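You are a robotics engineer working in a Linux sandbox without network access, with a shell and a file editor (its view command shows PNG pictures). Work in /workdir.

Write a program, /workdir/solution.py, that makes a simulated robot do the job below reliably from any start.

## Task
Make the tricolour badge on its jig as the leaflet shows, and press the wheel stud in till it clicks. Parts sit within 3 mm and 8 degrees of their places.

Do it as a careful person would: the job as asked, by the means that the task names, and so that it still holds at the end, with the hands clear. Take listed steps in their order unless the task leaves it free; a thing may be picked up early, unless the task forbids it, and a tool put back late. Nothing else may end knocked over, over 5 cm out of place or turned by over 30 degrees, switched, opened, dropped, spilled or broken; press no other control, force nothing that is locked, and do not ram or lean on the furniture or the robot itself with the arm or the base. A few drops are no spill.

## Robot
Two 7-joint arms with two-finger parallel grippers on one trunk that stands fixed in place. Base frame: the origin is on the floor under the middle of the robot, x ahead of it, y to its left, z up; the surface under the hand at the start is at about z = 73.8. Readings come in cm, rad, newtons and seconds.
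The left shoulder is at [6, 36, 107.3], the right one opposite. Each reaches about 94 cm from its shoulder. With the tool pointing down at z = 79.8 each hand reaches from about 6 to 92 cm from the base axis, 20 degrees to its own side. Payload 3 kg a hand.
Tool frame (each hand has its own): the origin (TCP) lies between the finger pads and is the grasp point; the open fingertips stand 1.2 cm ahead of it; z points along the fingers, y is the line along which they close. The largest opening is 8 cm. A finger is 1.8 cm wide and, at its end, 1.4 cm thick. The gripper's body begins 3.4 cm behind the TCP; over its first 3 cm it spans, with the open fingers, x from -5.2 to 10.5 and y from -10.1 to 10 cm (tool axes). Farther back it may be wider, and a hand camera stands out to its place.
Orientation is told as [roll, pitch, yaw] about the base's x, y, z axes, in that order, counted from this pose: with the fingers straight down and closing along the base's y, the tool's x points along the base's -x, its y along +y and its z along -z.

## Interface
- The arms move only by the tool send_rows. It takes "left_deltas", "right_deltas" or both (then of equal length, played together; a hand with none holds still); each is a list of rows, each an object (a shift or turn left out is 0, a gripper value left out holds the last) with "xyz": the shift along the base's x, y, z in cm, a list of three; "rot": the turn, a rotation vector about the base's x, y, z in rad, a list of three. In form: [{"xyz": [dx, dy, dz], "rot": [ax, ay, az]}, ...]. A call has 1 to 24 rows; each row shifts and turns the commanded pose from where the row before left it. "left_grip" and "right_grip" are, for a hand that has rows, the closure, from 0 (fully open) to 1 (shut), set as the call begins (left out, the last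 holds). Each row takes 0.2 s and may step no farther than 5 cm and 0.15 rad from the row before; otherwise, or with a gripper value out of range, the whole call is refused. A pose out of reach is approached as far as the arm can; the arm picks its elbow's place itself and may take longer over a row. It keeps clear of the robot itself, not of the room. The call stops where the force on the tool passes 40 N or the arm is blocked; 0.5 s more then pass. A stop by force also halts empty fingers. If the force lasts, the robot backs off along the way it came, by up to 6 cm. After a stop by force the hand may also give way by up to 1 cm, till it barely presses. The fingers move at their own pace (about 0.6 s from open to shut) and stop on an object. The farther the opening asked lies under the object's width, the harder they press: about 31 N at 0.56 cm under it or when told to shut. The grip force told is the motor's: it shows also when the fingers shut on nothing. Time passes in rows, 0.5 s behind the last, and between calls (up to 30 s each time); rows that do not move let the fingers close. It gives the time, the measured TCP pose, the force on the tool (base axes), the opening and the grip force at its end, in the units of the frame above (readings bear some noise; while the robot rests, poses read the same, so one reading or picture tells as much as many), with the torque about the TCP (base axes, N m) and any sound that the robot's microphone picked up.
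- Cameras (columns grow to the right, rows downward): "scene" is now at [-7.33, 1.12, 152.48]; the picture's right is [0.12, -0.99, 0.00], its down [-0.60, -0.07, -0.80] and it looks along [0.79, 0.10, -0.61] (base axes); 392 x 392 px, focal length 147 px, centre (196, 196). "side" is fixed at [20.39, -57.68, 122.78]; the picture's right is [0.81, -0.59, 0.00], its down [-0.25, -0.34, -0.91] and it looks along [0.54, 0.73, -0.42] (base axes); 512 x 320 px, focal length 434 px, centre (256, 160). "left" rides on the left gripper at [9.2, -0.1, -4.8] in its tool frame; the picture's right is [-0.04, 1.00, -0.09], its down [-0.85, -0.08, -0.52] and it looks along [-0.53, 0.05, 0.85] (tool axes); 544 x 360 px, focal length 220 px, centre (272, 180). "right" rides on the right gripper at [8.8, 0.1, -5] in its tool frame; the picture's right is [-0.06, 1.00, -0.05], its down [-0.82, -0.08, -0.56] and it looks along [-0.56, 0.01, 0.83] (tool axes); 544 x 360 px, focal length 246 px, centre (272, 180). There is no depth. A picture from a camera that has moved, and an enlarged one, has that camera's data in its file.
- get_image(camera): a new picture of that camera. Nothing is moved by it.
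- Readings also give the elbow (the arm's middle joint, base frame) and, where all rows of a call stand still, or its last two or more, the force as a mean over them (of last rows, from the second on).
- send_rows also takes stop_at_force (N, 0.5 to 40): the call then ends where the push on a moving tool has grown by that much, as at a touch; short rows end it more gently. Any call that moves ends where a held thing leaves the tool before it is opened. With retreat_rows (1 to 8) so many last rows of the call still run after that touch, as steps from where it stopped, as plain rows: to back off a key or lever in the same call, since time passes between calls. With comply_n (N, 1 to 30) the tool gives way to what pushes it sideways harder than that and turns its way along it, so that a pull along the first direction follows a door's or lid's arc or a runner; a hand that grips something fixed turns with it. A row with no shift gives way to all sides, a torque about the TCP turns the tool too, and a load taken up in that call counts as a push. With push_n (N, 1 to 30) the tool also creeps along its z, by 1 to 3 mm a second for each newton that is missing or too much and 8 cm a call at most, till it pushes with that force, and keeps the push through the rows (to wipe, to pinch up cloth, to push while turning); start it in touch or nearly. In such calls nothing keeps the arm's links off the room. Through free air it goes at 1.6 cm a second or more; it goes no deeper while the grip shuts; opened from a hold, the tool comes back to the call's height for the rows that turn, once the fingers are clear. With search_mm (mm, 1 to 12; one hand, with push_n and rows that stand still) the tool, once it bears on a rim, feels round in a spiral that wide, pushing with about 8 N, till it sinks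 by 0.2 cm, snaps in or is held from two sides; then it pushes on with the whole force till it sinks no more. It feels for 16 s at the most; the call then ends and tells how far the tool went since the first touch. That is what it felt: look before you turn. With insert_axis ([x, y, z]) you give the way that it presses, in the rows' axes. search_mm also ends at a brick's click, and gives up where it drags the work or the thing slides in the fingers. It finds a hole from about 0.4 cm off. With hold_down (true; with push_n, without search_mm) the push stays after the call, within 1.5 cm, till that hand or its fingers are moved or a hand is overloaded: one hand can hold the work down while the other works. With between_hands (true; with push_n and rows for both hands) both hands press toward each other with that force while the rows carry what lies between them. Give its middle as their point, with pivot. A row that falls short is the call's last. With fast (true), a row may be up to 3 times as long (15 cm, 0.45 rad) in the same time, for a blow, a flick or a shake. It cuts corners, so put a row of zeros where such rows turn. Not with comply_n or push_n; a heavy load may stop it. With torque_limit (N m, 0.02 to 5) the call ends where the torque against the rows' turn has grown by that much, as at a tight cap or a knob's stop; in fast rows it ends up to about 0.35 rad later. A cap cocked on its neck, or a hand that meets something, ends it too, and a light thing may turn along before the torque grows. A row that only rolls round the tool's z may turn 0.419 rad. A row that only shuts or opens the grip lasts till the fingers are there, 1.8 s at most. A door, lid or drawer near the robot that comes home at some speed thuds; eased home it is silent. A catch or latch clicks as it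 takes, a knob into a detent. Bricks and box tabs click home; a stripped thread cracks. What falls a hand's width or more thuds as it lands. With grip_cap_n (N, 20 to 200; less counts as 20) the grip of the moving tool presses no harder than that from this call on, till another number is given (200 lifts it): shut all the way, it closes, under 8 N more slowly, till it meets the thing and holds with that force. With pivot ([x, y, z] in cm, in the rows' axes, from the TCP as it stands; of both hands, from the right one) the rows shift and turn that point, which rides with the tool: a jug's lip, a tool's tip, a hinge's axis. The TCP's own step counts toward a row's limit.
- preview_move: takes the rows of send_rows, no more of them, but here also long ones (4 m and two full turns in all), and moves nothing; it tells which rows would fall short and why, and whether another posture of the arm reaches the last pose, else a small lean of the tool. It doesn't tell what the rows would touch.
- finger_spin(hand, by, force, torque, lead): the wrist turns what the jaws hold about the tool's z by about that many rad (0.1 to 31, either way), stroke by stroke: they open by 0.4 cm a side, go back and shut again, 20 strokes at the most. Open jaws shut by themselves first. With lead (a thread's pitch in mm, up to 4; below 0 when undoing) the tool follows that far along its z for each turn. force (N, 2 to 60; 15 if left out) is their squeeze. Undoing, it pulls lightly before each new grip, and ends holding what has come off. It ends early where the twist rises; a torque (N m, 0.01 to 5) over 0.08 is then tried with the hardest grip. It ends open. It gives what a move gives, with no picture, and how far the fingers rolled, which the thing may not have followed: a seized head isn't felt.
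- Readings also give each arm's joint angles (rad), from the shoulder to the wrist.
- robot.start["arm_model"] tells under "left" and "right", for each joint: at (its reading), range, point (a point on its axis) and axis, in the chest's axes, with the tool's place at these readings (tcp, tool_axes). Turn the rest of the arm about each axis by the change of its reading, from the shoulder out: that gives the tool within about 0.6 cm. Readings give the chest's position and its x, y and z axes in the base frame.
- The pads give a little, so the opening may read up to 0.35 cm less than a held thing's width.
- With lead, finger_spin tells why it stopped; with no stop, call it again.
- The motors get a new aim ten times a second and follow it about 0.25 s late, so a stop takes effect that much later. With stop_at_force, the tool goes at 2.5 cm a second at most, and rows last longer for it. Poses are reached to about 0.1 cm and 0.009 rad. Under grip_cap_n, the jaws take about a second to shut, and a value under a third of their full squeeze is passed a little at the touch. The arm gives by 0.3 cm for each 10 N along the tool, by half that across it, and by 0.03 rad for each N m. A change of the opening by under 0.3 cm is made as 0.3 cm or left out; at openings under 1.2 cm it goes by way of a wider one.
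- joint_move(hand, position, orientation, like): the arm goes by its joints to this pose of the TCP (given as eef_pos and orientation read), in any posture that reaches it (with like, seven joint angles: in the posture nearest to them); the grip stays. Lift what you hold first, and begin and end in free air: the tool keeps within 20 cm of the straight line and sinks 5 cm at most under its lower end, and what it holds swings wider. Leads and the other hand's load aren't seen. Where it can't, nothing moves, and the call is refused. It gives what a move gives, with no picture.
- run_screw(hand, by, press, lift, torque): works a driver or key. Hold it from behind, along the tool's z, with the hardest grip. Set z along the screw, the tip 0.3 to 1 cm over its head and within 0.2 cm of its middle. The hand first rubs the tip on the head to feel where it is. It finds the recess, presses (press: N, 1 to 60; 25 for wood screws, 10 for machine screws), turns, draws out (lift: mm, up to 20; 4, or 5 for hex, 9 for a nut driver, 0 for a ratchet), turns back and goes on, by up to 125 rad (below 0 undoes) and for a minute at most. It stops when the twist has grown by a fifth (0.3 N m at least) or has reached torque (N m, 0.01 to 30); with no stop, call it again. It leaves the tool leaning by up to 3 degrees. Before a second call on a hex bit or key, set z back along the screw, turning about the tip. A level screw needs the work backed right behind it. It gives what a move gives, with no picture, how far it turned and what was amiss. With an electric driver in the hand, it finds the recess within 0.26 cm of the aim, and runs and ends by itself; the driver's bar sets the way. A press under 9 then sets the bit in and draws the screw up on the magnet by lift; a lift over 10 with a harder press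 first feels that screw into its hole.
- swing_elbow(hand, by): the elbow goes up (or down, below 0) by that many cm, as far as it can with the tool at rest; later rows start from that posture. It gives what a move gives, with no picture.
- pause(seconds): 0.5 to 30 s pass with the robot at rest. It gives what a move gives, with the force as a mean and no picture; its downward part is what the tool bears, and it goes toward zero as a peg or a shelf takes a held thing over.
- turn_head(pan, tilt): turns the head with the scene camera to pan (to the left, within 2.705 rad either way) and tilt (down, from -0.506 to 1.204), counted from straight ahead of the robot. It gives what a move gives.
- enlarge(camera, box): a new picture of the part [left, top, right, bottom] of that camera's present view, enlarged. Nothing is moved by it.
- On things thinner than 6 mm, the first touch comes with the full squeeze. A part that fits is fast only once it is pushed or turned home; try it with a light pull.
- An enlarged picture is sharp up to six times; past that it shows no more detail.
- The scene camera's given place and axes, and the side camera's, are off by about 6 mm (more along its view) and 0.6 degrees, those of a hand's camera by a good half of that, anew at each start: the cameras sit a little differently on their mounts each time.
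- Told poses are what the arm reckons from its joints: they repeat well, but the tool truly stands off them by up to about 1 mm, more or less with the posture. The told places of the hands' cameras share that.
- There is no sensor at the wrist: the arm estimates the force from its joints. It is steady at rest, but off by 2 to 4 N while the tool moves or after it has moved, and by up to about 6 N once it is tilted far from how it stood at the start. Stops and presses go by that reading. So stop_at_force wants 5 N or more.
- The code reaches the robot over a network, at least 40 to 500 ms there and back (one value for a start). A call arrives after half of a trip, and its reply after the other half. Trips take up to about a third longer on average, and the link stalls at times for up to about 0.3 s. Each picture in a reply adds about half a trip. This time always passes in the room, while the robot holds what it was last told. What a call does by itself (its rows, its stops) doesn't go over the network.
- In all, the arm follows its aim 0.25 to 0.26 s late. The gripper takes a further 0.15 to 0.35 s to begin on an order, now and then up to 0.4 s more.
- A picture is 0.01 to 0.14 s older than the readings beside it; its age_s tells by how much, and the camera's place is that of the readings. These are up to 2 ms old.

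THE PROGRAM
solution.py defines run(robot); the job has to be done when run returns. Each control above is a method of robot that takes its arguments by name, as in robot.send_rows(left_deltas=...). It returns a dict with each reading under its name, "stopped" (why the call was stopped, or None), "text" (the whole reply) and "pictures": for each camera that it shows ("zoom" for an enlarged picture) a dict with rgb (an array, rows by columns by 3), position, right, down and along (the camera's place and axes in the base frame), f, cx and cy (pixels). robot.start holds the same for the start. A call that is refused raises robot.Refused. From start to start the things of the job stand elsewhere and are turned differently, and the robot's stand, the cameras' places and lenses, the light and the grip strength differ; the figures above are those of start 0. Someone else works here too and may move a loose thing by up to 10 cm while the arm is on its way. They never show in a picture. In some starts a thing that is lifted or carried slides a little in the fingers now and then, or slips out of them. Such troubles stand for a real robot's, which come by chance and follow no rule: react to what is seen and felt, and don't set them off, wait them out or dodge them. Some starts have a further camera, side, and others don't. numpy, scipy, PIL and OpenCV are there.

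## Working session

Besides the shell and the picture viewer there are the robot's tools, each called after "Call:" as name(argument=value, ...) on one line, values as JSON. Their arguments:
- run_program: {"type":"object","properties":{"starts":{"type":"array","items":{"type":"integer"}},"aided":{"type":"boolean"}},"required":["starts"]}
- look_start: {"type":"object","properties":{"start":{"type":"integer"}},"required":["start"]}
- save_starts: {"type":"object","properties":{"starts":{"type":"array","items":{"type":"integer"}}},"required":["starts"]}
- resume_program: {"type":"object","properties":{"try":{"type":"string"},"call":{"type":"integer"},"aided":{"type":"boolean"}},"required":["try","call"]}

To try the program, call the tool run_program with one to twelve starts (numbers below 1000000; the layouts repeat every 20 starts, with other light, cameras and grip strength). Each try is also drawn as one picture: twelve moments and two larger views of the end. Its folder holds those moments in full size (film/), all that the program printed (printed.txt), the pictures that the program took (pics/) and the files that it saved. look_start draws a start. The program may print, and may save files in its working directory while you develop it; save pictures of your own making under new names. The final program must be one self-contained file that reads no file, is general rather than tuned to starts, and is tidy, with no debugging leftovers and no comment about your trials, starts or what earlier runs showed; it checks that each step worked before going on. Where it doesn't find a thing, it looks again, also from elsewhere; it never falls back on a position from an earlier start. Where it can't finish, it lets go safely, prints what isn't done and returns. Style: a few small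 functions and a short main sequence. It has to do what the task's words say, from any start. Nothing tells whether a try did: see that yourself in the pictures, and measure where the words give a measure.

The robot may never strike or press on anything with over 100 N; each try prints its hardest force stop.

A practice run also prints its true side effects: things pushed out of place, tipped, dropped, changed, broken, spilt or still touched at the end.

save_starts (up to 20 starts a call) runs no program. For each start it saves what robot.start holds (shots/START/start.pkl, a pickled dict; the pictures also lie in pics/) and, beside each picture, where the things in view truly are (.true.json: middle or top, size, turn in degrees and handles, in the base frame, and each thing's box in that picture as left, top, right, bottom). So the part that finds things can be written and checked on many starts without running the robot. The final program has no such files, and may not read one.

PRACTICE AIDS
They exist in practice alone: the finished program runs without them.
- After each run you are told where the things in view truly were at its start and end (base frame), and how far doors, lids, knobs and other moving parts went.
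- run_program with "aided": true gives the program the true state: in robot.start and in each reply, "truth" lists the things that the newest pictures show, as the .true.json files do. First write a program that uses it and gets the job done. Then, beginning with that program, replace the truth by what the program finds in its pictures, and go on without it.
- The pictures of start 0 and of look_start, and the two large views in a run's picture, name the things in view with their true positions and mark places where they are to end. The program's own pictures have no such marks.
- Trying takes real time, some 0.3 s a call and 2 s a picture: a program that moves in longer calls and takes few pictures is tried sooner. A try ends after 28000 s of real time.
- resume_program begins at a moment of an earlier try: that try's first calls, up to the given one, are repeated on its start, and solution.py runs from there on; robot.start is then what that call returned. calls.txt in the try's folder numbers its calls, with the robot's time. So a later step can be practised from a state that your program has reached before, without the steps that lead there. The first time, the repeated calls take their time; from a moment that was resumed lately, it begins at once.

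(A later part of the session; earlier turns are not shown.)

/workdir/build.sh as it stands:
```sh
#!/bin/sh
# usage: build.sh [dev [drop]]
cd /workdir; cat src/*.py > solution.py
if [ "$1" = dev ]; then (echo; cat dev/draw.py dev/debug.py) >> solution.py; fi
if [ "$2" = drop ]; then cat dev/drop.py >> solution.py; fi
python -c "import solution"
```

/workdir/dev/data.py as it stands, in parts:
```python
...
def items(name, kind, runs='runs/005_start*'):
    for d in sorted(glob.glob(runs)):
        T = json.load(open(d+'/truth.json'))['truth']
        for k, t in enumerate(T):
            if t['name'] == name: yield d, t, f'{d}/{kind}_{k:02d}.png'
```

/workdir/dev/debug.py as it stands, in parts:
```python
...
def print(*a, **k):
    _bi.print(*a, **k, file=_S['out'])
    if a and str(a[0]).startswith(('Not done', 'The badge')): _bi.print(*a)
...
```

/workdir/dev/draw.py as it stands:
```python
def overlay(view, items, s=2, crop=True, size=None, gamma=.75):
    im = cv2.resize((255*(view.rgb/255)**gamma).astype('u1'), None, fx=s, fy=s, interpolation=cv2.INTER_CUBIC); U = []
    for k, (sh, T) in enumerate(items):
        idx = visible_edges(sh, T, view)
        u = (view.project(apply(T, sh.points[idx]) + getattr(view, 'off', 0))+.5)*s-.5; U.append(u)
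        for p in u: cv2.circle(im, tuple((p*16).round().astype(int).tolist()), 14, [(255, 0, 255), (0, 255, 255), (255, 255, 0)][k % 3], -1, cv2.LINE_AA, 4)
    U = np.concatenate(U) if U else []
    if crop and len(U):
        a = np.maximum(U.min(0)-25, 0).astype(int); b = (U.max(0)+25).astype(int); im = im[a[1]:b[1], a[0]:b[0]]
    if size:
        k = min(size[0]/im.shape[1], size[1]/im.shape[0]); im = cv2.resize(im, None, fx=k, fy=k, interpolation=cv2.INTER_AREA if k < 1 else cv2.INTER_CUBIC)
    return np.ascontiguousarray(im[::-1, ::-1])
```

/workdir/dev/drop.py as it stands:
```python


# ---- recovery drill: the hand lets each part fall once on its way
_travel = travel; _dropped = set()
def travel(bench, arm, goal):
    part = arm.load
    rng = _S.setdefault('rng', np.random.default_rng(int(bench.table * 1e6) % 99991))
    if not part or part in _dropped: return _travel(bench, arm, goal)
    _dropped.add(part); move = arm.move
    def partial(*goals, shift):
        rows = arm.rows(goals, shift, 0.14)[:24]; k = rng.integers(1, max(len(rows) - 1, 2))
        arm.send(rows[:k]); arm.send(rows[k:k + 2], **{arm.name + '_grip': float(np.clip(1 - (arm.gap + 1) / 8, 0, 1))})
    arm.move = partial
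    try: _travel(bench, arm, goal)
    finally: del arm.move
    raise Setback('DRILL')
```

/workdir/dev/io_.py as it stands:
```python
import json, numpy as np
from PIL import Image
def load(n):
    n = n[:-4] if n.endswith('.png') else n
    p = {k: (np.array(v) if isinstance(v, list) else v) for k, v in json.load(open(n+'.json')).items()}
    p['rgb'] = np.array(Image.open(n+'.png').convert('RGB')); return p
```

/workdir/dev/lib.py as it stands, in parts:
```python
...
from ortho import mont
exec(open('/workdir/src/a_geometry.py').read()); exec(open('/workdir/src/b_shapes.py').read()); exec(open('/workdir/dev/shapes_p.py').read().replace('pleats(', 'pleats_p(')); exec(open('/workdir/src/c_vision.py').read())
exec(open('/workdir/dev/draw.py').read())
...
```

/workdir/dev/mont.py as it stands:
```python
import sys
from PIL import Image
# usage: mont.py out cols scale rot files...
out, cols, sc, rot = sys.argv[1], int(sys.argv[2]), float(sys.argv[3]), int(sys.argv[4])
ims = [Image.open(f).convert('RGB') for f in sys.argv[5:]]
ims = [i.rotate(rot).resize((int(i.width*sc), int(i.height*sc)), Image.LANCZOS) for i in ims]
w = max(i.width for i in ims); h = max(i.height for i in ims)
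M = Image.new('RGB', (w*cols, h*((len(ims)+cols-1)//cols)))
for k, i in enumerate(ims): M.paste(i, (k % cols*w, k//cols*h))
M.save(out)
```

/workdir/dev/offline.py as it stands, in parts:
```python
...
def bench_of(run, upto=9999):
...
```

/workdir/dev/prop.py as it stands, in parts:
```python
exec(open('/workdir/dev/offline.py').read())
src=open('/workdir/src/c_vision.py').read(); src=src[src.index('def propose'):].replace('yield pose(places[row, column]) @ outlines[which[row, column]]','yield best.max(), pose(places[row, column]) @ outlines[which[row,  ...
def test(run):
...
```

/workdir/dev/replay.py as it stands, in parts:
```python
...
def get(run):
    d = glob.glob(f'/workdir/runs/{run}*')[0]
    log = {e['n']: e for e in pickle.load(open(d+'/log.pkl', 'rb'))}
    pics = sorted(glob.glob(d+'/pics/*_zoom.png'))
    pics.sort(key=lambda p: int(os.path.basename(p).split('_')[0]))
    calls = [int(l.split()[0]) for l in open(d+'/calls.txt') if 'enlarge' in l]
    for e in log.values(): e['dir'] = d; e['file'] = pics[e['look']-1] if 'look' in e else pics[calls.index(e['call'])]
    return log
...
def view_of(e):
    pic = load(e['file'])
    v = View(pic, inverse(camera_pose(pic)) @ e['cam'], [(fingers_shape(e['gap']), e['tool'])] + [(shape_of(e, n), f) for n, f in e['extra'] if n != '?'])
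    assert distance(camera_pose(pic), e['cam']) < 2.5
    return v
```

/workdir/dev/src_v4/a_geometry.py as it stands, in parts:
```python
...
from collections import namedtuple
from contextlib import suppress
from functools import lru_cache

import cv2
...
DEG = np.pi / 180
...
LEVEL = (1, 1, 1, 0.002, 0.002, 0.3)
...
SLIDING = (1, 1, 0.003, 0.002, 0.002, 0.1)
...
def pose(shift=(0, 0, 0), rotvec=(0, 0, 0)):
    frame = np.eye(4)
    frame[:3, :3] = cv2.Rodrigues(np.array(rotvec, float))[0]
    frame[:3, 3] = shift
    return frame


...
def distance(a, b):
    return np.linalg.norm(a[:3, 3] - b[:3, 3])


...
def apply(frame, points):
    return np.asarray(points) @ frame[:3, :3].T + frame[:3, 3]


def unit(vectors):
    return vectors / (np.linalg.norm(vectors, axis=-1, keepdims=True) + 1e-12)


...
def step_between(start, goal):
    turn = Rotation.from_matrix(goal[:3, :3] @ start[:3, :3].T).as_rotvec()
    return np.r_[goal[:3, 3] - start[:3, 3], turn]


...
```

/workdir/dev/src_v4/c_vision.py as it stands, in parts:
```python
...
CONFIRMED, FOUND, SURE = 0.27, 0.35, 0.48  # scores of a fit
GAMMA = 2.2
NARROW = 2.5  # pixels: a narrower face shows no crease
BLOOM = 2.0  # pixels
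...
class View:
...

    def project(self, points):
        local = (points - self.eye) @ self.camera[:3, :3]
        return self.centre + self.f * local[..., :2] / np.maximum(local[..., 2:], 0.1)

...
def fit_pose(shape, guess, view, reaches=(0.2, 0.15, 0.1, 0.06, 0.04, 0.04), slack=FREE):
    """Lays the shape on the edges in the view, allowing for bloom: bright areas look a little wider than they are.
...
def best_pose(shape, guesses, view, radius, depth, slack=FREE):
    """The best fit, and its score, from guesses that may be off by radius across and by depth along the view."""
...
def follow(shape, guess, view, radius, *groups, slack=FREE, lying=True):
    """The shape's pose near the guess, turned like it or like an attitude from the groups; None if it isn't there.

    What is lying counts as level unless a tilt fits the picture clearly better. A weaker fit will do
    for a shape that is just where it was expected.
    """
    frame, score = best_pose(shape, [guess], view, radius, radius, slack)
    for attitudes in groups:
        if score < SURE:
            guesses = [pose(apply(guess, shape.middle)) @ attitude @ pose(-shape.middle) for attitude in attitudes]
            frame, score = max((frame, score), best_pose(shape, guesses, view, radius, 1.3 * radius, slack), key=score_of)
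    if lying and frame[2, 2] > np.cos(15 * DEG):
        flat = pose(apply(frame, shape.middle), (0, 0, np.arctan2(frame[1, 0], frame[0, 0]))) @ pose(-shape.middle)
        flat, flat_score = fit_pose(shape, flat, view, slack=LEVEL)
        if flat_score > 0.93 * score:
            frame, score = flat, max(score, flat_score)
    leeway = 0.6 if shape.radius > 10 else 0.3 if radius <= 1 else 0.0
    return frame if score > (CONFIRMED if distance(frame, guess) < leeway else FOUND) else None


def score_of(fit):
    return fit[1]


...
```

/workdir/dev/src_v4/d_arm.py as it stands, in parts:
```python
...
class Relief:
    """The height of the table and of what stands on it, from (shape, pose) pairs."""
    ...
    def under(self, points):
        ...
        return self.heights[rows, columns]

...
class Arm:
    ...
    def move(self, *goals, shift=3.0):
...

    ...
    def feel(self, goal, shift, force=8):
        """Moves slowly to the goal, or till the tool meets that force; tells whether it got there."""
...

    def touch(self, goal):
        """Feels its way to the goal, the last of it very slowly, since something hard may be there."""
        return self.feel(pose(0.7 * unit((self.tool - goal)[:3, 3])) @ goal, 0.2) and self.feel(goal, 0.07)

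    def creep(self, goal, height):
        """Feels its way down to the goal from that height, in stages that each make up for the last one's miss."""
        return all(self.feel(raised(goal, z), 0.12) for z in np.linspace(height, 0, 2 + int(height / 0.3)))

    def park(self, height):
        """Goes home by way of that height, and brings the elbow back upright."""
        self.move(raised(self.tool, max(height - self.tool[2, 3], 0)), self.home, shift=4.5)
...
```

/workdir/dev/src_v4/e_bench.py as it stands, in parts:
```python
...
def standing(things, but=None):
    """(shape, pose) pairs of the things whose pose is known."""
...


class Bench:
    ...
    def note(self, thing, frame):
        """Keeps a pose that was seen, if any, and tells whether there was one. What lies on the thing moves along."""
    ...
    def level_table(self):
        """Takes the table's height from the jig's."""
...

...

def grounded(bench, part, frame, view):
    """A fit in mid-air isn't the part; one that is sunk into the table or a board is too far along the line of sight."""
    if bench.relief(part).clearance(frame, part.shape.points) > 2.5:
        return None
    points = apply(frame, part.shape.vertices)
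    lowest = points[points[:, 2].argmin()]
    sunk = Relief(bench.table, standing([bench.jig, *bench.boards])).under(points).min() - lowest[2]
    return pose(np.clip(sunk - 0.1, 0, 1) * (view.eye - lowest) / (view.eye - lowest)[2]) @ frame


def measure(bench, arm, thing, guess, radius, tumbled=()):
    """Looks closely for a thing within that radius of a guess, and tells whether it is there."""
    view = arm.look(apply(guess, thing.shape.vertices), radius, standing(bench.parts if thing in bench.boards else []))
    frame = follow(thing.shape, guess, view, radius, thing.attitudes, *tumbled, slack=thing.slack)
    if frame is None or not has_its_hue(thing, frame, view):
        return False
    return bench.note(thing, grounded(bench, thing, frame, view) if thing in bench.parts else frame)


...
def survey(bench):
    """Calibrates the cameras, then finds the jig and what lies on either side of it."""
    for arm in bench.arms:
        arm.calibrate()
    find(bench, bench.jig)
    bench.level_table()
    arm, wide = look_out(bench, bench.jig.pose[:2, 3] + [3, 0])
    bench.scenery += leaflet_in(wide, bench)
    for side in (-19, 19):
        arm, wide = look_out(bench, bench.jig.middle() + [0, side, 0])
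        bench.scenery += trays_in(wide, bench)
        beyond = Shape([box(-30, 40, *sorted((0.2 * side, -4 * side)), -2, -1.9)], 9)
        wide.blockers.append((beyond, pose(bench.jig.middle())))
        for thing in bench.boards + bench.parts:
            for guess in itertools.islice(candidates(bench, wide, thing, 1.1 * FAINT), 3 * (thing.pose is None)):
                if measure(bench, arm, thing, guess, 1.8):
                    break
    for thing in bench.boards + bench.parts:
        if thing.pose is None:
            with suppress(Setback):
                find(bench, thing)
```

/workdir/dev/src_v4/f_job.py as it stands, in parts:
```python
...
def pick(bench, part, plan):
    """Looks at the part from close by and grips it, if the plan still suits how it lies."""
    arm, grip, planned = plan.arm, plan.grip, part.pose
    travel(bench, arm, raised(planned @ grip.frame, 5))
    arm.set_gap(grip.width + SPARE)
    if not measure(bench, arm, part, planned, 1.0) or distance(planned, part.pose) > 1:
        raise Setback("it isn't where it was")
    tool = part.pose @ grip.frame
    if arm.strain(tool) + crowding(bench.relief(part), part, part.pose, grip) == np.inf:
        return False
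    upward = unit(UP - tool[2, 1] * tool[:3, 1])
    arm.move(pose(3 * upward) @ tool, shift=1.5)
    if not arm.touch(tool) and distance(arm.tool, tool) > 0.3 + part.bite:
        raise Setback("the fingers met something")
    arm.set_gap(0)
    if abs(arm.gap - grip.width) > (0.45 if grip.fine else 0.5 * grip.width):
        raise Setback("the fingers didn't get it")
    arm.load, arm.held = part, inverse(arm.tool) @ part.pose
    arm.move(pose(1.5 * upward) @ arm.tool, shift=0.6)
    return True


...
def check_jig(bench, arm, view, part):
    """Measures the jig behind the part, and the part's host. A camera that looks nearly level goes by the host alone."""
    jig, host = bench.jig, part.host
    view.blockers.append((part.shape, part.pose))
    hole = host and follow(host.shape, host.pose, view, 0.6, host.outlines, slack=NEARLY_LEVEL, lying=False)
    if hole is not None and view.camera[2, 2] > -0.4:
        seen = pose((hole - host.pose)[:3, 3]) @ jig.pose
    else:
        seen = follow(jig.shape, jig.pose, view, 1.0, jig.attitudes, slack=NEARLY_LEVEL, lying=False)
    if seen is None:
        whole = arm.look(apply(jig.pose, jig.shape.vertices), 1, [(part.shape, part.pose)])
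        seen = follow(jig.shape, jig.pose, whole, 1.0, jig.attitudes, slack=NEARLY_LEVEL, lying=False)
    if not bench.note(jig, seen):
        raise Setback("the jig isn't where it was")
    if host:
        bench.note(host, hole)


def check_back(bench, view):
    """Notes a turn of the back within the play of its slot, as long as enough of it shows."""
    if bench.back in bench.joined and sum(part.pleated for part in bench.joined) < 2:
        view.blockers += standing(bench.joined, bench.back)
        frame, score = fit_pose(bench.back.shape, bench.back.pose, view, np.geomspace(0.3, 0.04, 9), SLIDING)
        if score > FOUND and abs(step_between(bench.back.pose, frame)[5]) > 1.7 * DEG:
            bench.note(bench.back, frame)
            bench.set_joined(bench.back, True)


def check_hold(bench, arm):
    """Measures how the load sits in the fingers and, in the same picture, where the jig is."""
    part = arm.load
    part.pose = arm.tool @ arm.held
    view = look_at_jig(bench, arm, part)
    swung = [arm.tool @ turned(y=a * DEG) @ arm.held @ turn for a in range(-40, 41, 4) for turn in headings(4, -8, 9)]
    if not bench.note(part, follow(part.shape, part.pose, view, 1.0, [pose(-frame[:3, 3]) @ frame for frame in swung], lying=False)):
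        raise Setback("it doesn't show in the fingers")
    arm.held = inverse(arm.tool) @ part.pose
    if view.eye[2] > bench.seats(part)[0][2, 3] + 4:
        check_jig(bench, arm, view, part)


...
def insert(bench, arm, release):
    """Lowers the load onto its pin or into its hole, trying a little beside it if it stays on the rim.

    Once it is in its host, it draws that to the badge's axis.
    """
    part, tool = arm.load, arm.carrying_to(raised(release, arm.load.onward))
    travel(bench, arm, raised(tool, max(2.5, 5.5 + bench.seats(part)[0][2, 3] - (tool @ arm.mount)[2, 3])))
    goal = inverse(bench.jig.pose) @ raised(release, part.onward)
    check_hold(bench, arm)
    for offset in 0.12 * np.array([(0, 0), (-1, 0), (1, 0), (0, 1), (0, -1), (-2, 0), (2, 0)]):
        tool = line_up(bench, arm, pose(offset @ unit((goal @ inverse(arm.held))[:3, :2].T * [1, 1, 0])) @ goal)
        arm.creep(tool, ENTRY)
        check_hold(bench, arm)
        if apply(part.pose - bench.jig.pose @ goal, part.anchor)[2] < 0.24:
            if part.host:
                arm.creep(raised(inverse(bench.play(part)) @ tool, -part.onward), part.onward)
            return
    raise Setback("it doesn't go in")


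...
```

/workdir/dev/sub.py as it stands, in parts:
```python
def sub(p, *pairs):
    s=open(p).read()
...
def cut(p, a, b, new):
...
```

```bash
cd /workdir && cat > /tmp/h.py <<'EOF'
exec(open('/workdir/dev/replay.py').read())
for nm,host in (('wheel stud','small rosette'),('small rosette','large rosette')):
  sh=PARTS[nm].shape
  for s in range(40,50):
    L=get(f'023_start{s}'); out=f'{nm} {s}'
    for n,e in L.items():
        if e['name']=='jig': J=e['T']
        if e['name']==nm and (e['who'][-1]=='sighting' or 'small' in nm and e['who']==['insert','check_hold'] and e['guess'][2,3]-J[2,3]<3):
            v=view_of(e); a=best_pose(sh,[e['guess']],v,1,1); H=J@dict(e['on_jig'])[host]
            v.blockers.append((PARTS[host].shape,H)); b=best_pose(sh,[e['guess']],v,1,1)
            out+=f" | {a[1]:.2f} d{distance(a[0],e['guess']):.2f} > {b[1]:.2f} d{distance(b[0],e['guess']):.2f}"
    print(out)
EOF
python /tmp/h.py
```

```text
wheel stud 40 | 0.43 d0.30 > 0.56 d0.32 | 0.50 d0.23 > 0.61 d0.23
wheel stud 41 | 0.46 d0.25 > 0.41 d1.20 | 0.48 d0.20 > 0.60 d0.21
wheel stud 42 | 0.39 d0.18 > 0.52 d0.13 | 0.40 d0.32 > 0.56 d0.26
wheel stud 43 | 0.42 d0.20 > 0.54 d0.20 | 0.50 d0.21 > 0.56 d0.17
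wheel stud 44 | 0.41 d0.18 > 0.54 d0.18 | 0.47 d0.23 > 0.54 d0.24
wheel stud 45 | 0.46 d0.17 > 0.61 d0.15 | 0.47 d0.24 > 0.64 d0.21
wheel stud 46 | 0.41 d0.24 > 0.56 d0.30 | 0.48 d0.20 > 0.64 d0.16
wheel stud 47 | 0.43 d0.24 > 0.55 d0.25 | 0.41 d0.15 > 0.51 d0.12
wheel stud 48 | 0.43 d0.24 > 0.54 d0.24 | 0.46 d0.27 > 0.56 d0.27
wheel stud 49 | 0.44 d0.55 > 0.53 d0.56 | 0.44 d0.34 > 0.32 d0.64
small rosette 40 | 0.47 d0.07 > 0.47 d0.07 | 0.45 d0.26 > 0.45 d0.27 | 0.48 d0.26 > 0.48 d0.28
small rosette 41 | 0.45 d0.03 > 0.45 d0.03 | 0.50 d0.21 > 0.50 d0.24 | 0.50 d0.19 > 0.50 d0.19
small rosette 42 | 0.39 d0.03 > 0.38 d0.03 | 0.40 d0.11 > 0.40 d0.11 | 0.38 d0.28 > 0.38 d0.26
small rosette 43 | 0.40 d0.12 > 0.40 d0.12 | 0.40 d0.12 > 0.40 d0.13 | 0.42 d0.09 > 0.42 d0.09
small rosette 44 | 0.48 d0.03 > 0.48 d0.03 | 0.47 d0.15 > 0.47 d0.15 | 0.51 d0.24 > 0.51 d0.24
small rosette 45 | 0.43 d0.07 > 0.43 d0.07 | 0.45 d0.13 > 0.45 d0.13 | 0.47 d0.14 > 0.47 d0.14
small rosette 46 | 0.42 d0.04 > 0.42 d0.04 | 0.51 d0.17 > 0.51 d0.17 | 0.51 d0.21 > 0.51 d0.21
small rosette 47 | 0.40 d0.10 > 0.41 d0.10 | 0.48 d0.12 > 0.48 d0.12 | 0.46 d0.16 > 0.46 d0.17
small rosette 48 | 0.39 d0.05 > 0.39 d0.05 | 0.40 d0.20 > 0.40 d0.20 | 0.41 d0.28 > 0.41 d0.28
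small rosette 49 | 0.42 d0.09 > 0.42 d0.09 | 0.45 d0.16 > 0.45 d0.17 | 0.46 d0.06 > 0.46 d0.06
```

```bash
cd /workdir && awk '/PLAN \[34\]/,/SEAT back/' runs/023_start47/log.txt | cut -c1-150 | grep -E '#|PLAN|STOP' | head -16; grep -E -A9 'PLAN \[(147|168)\]' runs/023_start41/log.txt | grep -E '#|PLAN|STOP|feel' | cut -c1-170; python dev/mont.py /tmp/m.png 3 0.55 0 runs/023_start47/o0{16,18,20,24,25}.jpg runs/023_start41/o0{51,55}.jpg runs/023_start41/o1{50,53}.jpg
```

```text
PLAN [34] back left cost 3.35 grip [ 0.53 -0.93  2.05] w 4.0 c 2.50 pick [73.12 25.33 77.15 -0.02  0.16  2.2 ] place [68.73 -1.63 79.33  0.   -0.   -1
  #016 move_part/pick back: [0.53] [73.51 24.25 75.09] tilt 9.0 yaw -174.0 d [ 0.09 -0.18  0.06]
     [43] t=73.7 left 24 rows {} -> [72.81 22.03 81.22] F [0.6, 0.9, -0.4] gap 2.88 STOP stopped in row 6 (left hand): the held thing left the tool; t
  #017 look_afresh/find jig: [0.68] [68.35 -0.65 77.26] tilt 0.1 yaw -5.6 d [0.07 0.01 0.07]
  #018 look_afresh/find back: [0.01 0.01 0.02 0.02] NONE [43.61  3.2  77.5 ] tilt 39.1v yaw 112.3 d [1.5  3.28 2.92]
  #019 look_afresh/find back: [0.01 0.01 0.02 0.01] NONE [39.24  6.49 74.7 ] tilt 39.5 yaw -39.8 d [-0.69 -1.31 -0.67]
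  #020 look_afresh/find back: [0.07 0.13 0.1  0.13] NONE [51.52  4.05 77.21] tilt 36.8v yaw 151.2 d [-0.05  1.6   1.84]
  #021 look_afresh/find back: [0.01 0.01 0.01 0.01] NONE [40.44 10.72 73.88] tilt 37.3v yaw 15.6 d [ 0.33 -1.65 -1.49]
  #022 look_afresh/find back: [0.02 0.03 0.03 0.1 ] NONE [ 63.89 -12.53  74.55] tilt 37.9v yaw -35.4 d [ 2.01 -3.78 -0.82]
  #023 look_afresh/find back: [0.02 0.03 0.06 0.08] NONE [66.58 11.26 76.79] tilt 39.8v yaw 81.0 d [-0.02  2.98  1.42]
  #024 look_afresh/find back: [0.03 0.04 0.07 0.04] NONE [54.3  10.48 77.58] tilt 41.4 yaw 154.4 d [-2.33  0.73  2.21]
  #025 look_afresh/find back: [0.16 0.53] [73.1  23.1  75.03] tilt 8.3 yaw 178.6 d [-0.39  0.26 -0.34]
PLAN [71] back left cost 3.44 grip [ 0.53 -0.93  2.05] w 4.0 c 2.50 pick [72.89 24.04 77.14  0.    0.14 -1.07] place [68.79 -1.63 79.39  0.   -0.    2
  #026 move_part/pick back: [0.61] [73.1  23.07 75.08] tilt 8.4 yaw 178.7 d [-0.   -0.04  0.05]
  #027 insert/check_hold back: [0.55] [68.5  -0.39 79.83] tilt 0.3 yaw -5.3 d [0.04 0.04 0.05]
  #028 check_hold/check_jig jig: [0.6] [68.33 -0.7  77.22] tilt 0.1 yaw -5.0 d [-0.02 -0.05 -0.04]
PLAN [147] orange tail right cost 4.58 grip [0.   0.   1.05] w 1.3 c 4.00 pick [48.23  0.15 74.28 -0.09 -0.02  2.69] place [48.74  0.   74.41  0.   -0.    2.71] real 311
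  #051 move_part/pick orange tail: [0.69] [48.07  0.18 72.82] tilt 0.0 yaw -1.1 d [-0.18  0.13 -0.41]
     feel error [ 0.01 -0.06 -0.09  0.3   0.11  0.09]
     [153] t=269.2 right 9 rows {'stop_at_force': 8} -> [48.35  0.1  74.64] F [3.4, -0.8, 1.7] gap 2.21 STOP stopped in row 5 (right hand): the force on the tool changed 
     feel error [ 0.02 -0.03  0.61  0.2   0.16  0.09]
  #052 look_afresh/find jig: [0.51] [68.98  1.86 76.54] tilt 0.0 yaw -13.1 d [-0.08  0.03 -0.04]
PLAN [168] orange tail left cost 6.62 grip [0.   0.   1.05] w 1.3 c 4.00 pick [48.22  0.08 74.3  -0.11 -0.02 -0.45] place [48.03 -2.36 74.41  0.   -0.   -0.96] real 350
  #055 move_part/pick orange tail: [0.56] [48.19 -0.01 73.09] tilt 0.0 yaw -1.0 d [-0.05  0.02 -0.17]
     feel error [ 0.04 -0.06 -0.02 -0.15  0.08  0.13]
     [174] t=313.8 left 10 rows {'stop_at_force': 8} -> [48.24  0.05 74.65] F [-0.8, -0.4, 0.3] gap 2.28 STOP stopped in row 9 (left hand): the force on the tool changed 
     feel error [0.05 0.06 0.51 0.31 0.11 0.13]
  #056 look_afresh/find jig: [0.5] [69.02  1.88 76.54] tilt 0.0 yaw -13.0 d [0.04 0.02 0.  ]
```

View /tmp/m.png

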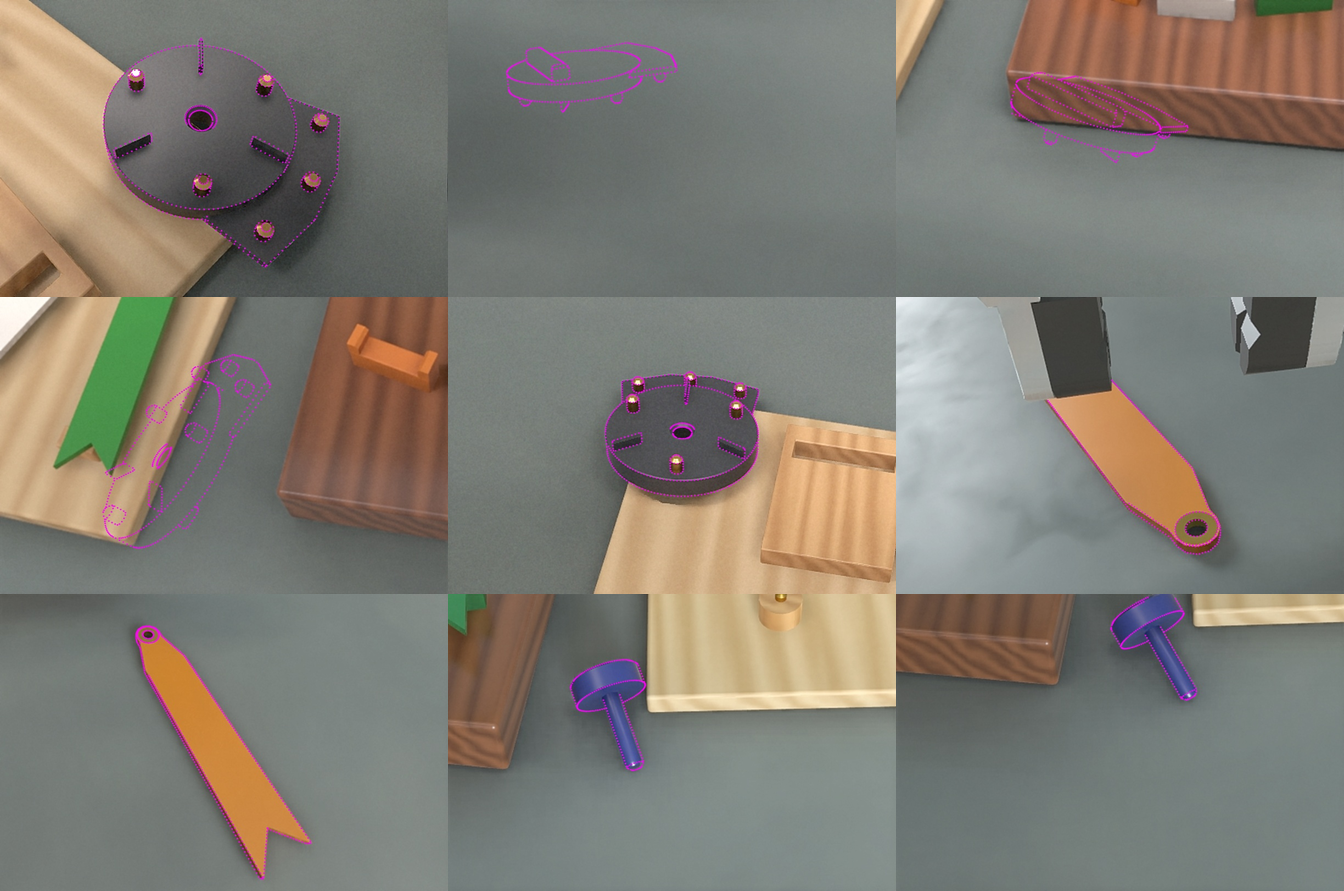

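```bash
cd /workdir && cat > /tmp/e.py <<'EOF'
exec(open('dev/sub.py').read())
sub('src/a_geometry.py', ("from contextlib import suppress\n", "from contextlib import suppress\nfrom copy import copy\n"))
sub('src/c_vision.py',
('''    def project(self, points):''','''    def behind(self, blockers):
        """The same view with more in the way."""
        view = copy(self)
        view.blockers = self.blockers + blockers
        return view

    def project(self, points):'''),
('''    if lying and frame[2, 2] > np.cos(15 * DEG):
        flat = pose(apply(frame, shape.middle), (0, 0, np.arctan2(frame[1, 0], frame[0, 0]))) @ pose(-shape.middle)
        flat, flat_score = fit_pose(shape, flat, view, slack=LEVEL)
''','''    if lying and frame[2, 2] > ABOUT_LEVEL:
        flat, flat_score = fit_pose(shape, levelled(shape, frame), view, slack=LEVEL)
'''),
('''def score_of(fit):''','''def levelled(shape, frame):
    return pose(apply(frame, shape.middle), (0, 0, np.arctan2(frame[1, 0], frame[0, 0]))) @ pose(-shape.middle)


def score_of(fit):'''),
("GAMMA = 2.2\n", "ABOUT_LEVEL = np.cos(15 * DEG)\nGAMMA = 2.2\n"))
cut('src/d_arm.py', "    def touch(self, goal):", "    def creep(", '''    def touch(self, goal):
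        """Goes to the goal or till it rests on something; the last of the way very slowly, since that may be hard."""
        back = unit((self.tool - goal)[:3, 3])
        if self.feel(pose(0.7 * back) @ goal, 0.2):
            free = self.push
            for left in (0.45, 0.2, 0):
                if self.push - free < 5:
                    self.move(pose(left * back) @ goal, shift=0.07)

''')
cut('src/e_bench.py', "def grounded(", "def measure(", '''def grounded(bench, part, frame, view):
    """Shifts a fit along the line of sight so that the part rests on what is under it; None for one in mid-air."""
    shape, relief = part.shape, bench.relief(part)
    points, middle = apply(frame, shape.points), apply(frame, shape.middle)
    floor, nearer = relief.under(points), (view.eye - middle) / (view.eye - middle)[2]
    if (points[:, 2] - floor).min() > 2.5:
        return None
    sunk = floor[0] + shape.middle[2] - middle[2]
    flat_bottom = shape.vertices[:, 2].min() > -0.01
    if flat_bottom and frame[2, 2] > ABOUT_LEVEL and np.ptp(floor) < 0.05 and sunk > -0.6:
        return fit_pose(shape, pose(sunk * nearer) @ levelled(shape, frame), view, slack=SLIDING)[0]
    sunk = Relief(bench.table, standing([bench.jig, *bench.boards])).under(points).min() - points[:, 2].min()
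    return pose(np.clip(sunk - 0.1, 0, 1) * nearer) @ frame


''')
sub('src/e_bench.py', ("flat_bottom and frame[2, 2] > ABOUT_LEVEL and np.ptp(floor) < 0.05 and sunk > -0.6:", "flat_bottom and frame[2, 2] > ABOUT_LEVEL and np.ptp(floor) < 0.05 and -0.6 < sunk < 1.2:"),
("        wide.blockers.append((beyond, pose(bench.jig.middle())))\n", "        wide = wide.behind([(beyond, pose(bench.jig.middle()))])\n"))
sub('src/f_job.py',
("    if not arm.touch(tool) and distance(", "    arm.touch(tool)\n    if distance("),
('''    jig, host = bench.jig, part.host
    view.blockers.append((part.shape, part.pose))
''','''    jig, host, view = bench.jig, part.host, view.behind(standing([part]))
'''),
("jig.shape.vertices), 1, [(part.shape, part.pose)])", "jig.shape.vertices), 1, standing([part]))"),
("        view.blockers += standing(bench.joined, bench.back)\n", "        view = view.behind(standing(bench.parts, bench.back))\n"),
('''    if not bench.note(part, follow(part.shape, part.pose, view, 1.0, [pose(-frame[:3, 3]) @ frame for frame in swung], lying=False)):
''','''    seen = follow(part.shape, part.pose, view.behind(standing([part.host] if part.host else [])), 1.0,
                  [pose(-frame[:3, 3]) @ frame for frame in swung], lying=False)
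    if not bench.note(part, seen):
'''),
('''        if apply(part.pose - bench.jig.pose @ goal, part.anchor)[2] < 0.24:
''','''        miss = apply(part.pose - bench.jig.pose @ goal, part.anchor)
        if miss[2] < 0.24 and np.hypot(*miss[:2]) < 0.8:
'''))
EOF
python /tmp/e.py; cat > /tmp/g.py <<'EOF'
exec(open('/workdir/dev/offline.py').read())
for run,ns in (('023_start41',(50,51,54,55,58,59)),('022_start28',(63,64,67))):
  for n in ns:
    b,L=bench_of(run,n); b.level_table(); e=L[n]; p=next(p for p in b.parts if p.name==e['name'])
    g=grounded(b,p,e['T'],view_of(e)); print(run,n,e['who'][-1],round(b.table,2),apply(e['T'],p.shape.middle),apply(g,p.shape.middle),step_between(e['T'],g)[3:]/DEG)
EOF
python /tmp/g.py
```

```text
023_start41 50 find 73.08 [43.76  0.15 72.74] [43.47  0.16 73.24] [5.03 0.89 0.04]
023_start41 51 pick 73.08 [43.36  0.27 72.98] [43.54  0.14 73.23] [-0.   -0.    0.45]
023_start41 54 find 73.04 [43.78  0.08 72.7 ] [43.48  0.09 73.19] [6.04 0.88 0.04]
023_start41 55 pick 73.04 [43.48  0.07 73.25] [43.51  0.05 73.19] [ 0.    0.   -0.01]
023_start41 58 find 73.04 [43.61  0.04 73.01] [43.49  0.04 73.2 ] [ 0.    0.01 -0.02]
023_start41 59 pick 73.04 [43.47  0.02 73.23] [43.49  0.01 73.19] [-0.   -0.01 -0.  ]
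022_start28 63 find 75.03 [64.52 20.38 75.83] [64.52 20.38 75.83] [0. 0. 0.]
022_start28 64 pick 75.03 [64.78 20.36 75.2 ] [64.78 20.36 75.2 ] [0. 0. 0.]
022_start28 67 find 75.0 [64.38 20.35 75.57] [64.38 20.35 75.57] [0. 0. 0.]
```

```bash
cd /workdir && ./build.sh dev
```

```text
(no output)
```

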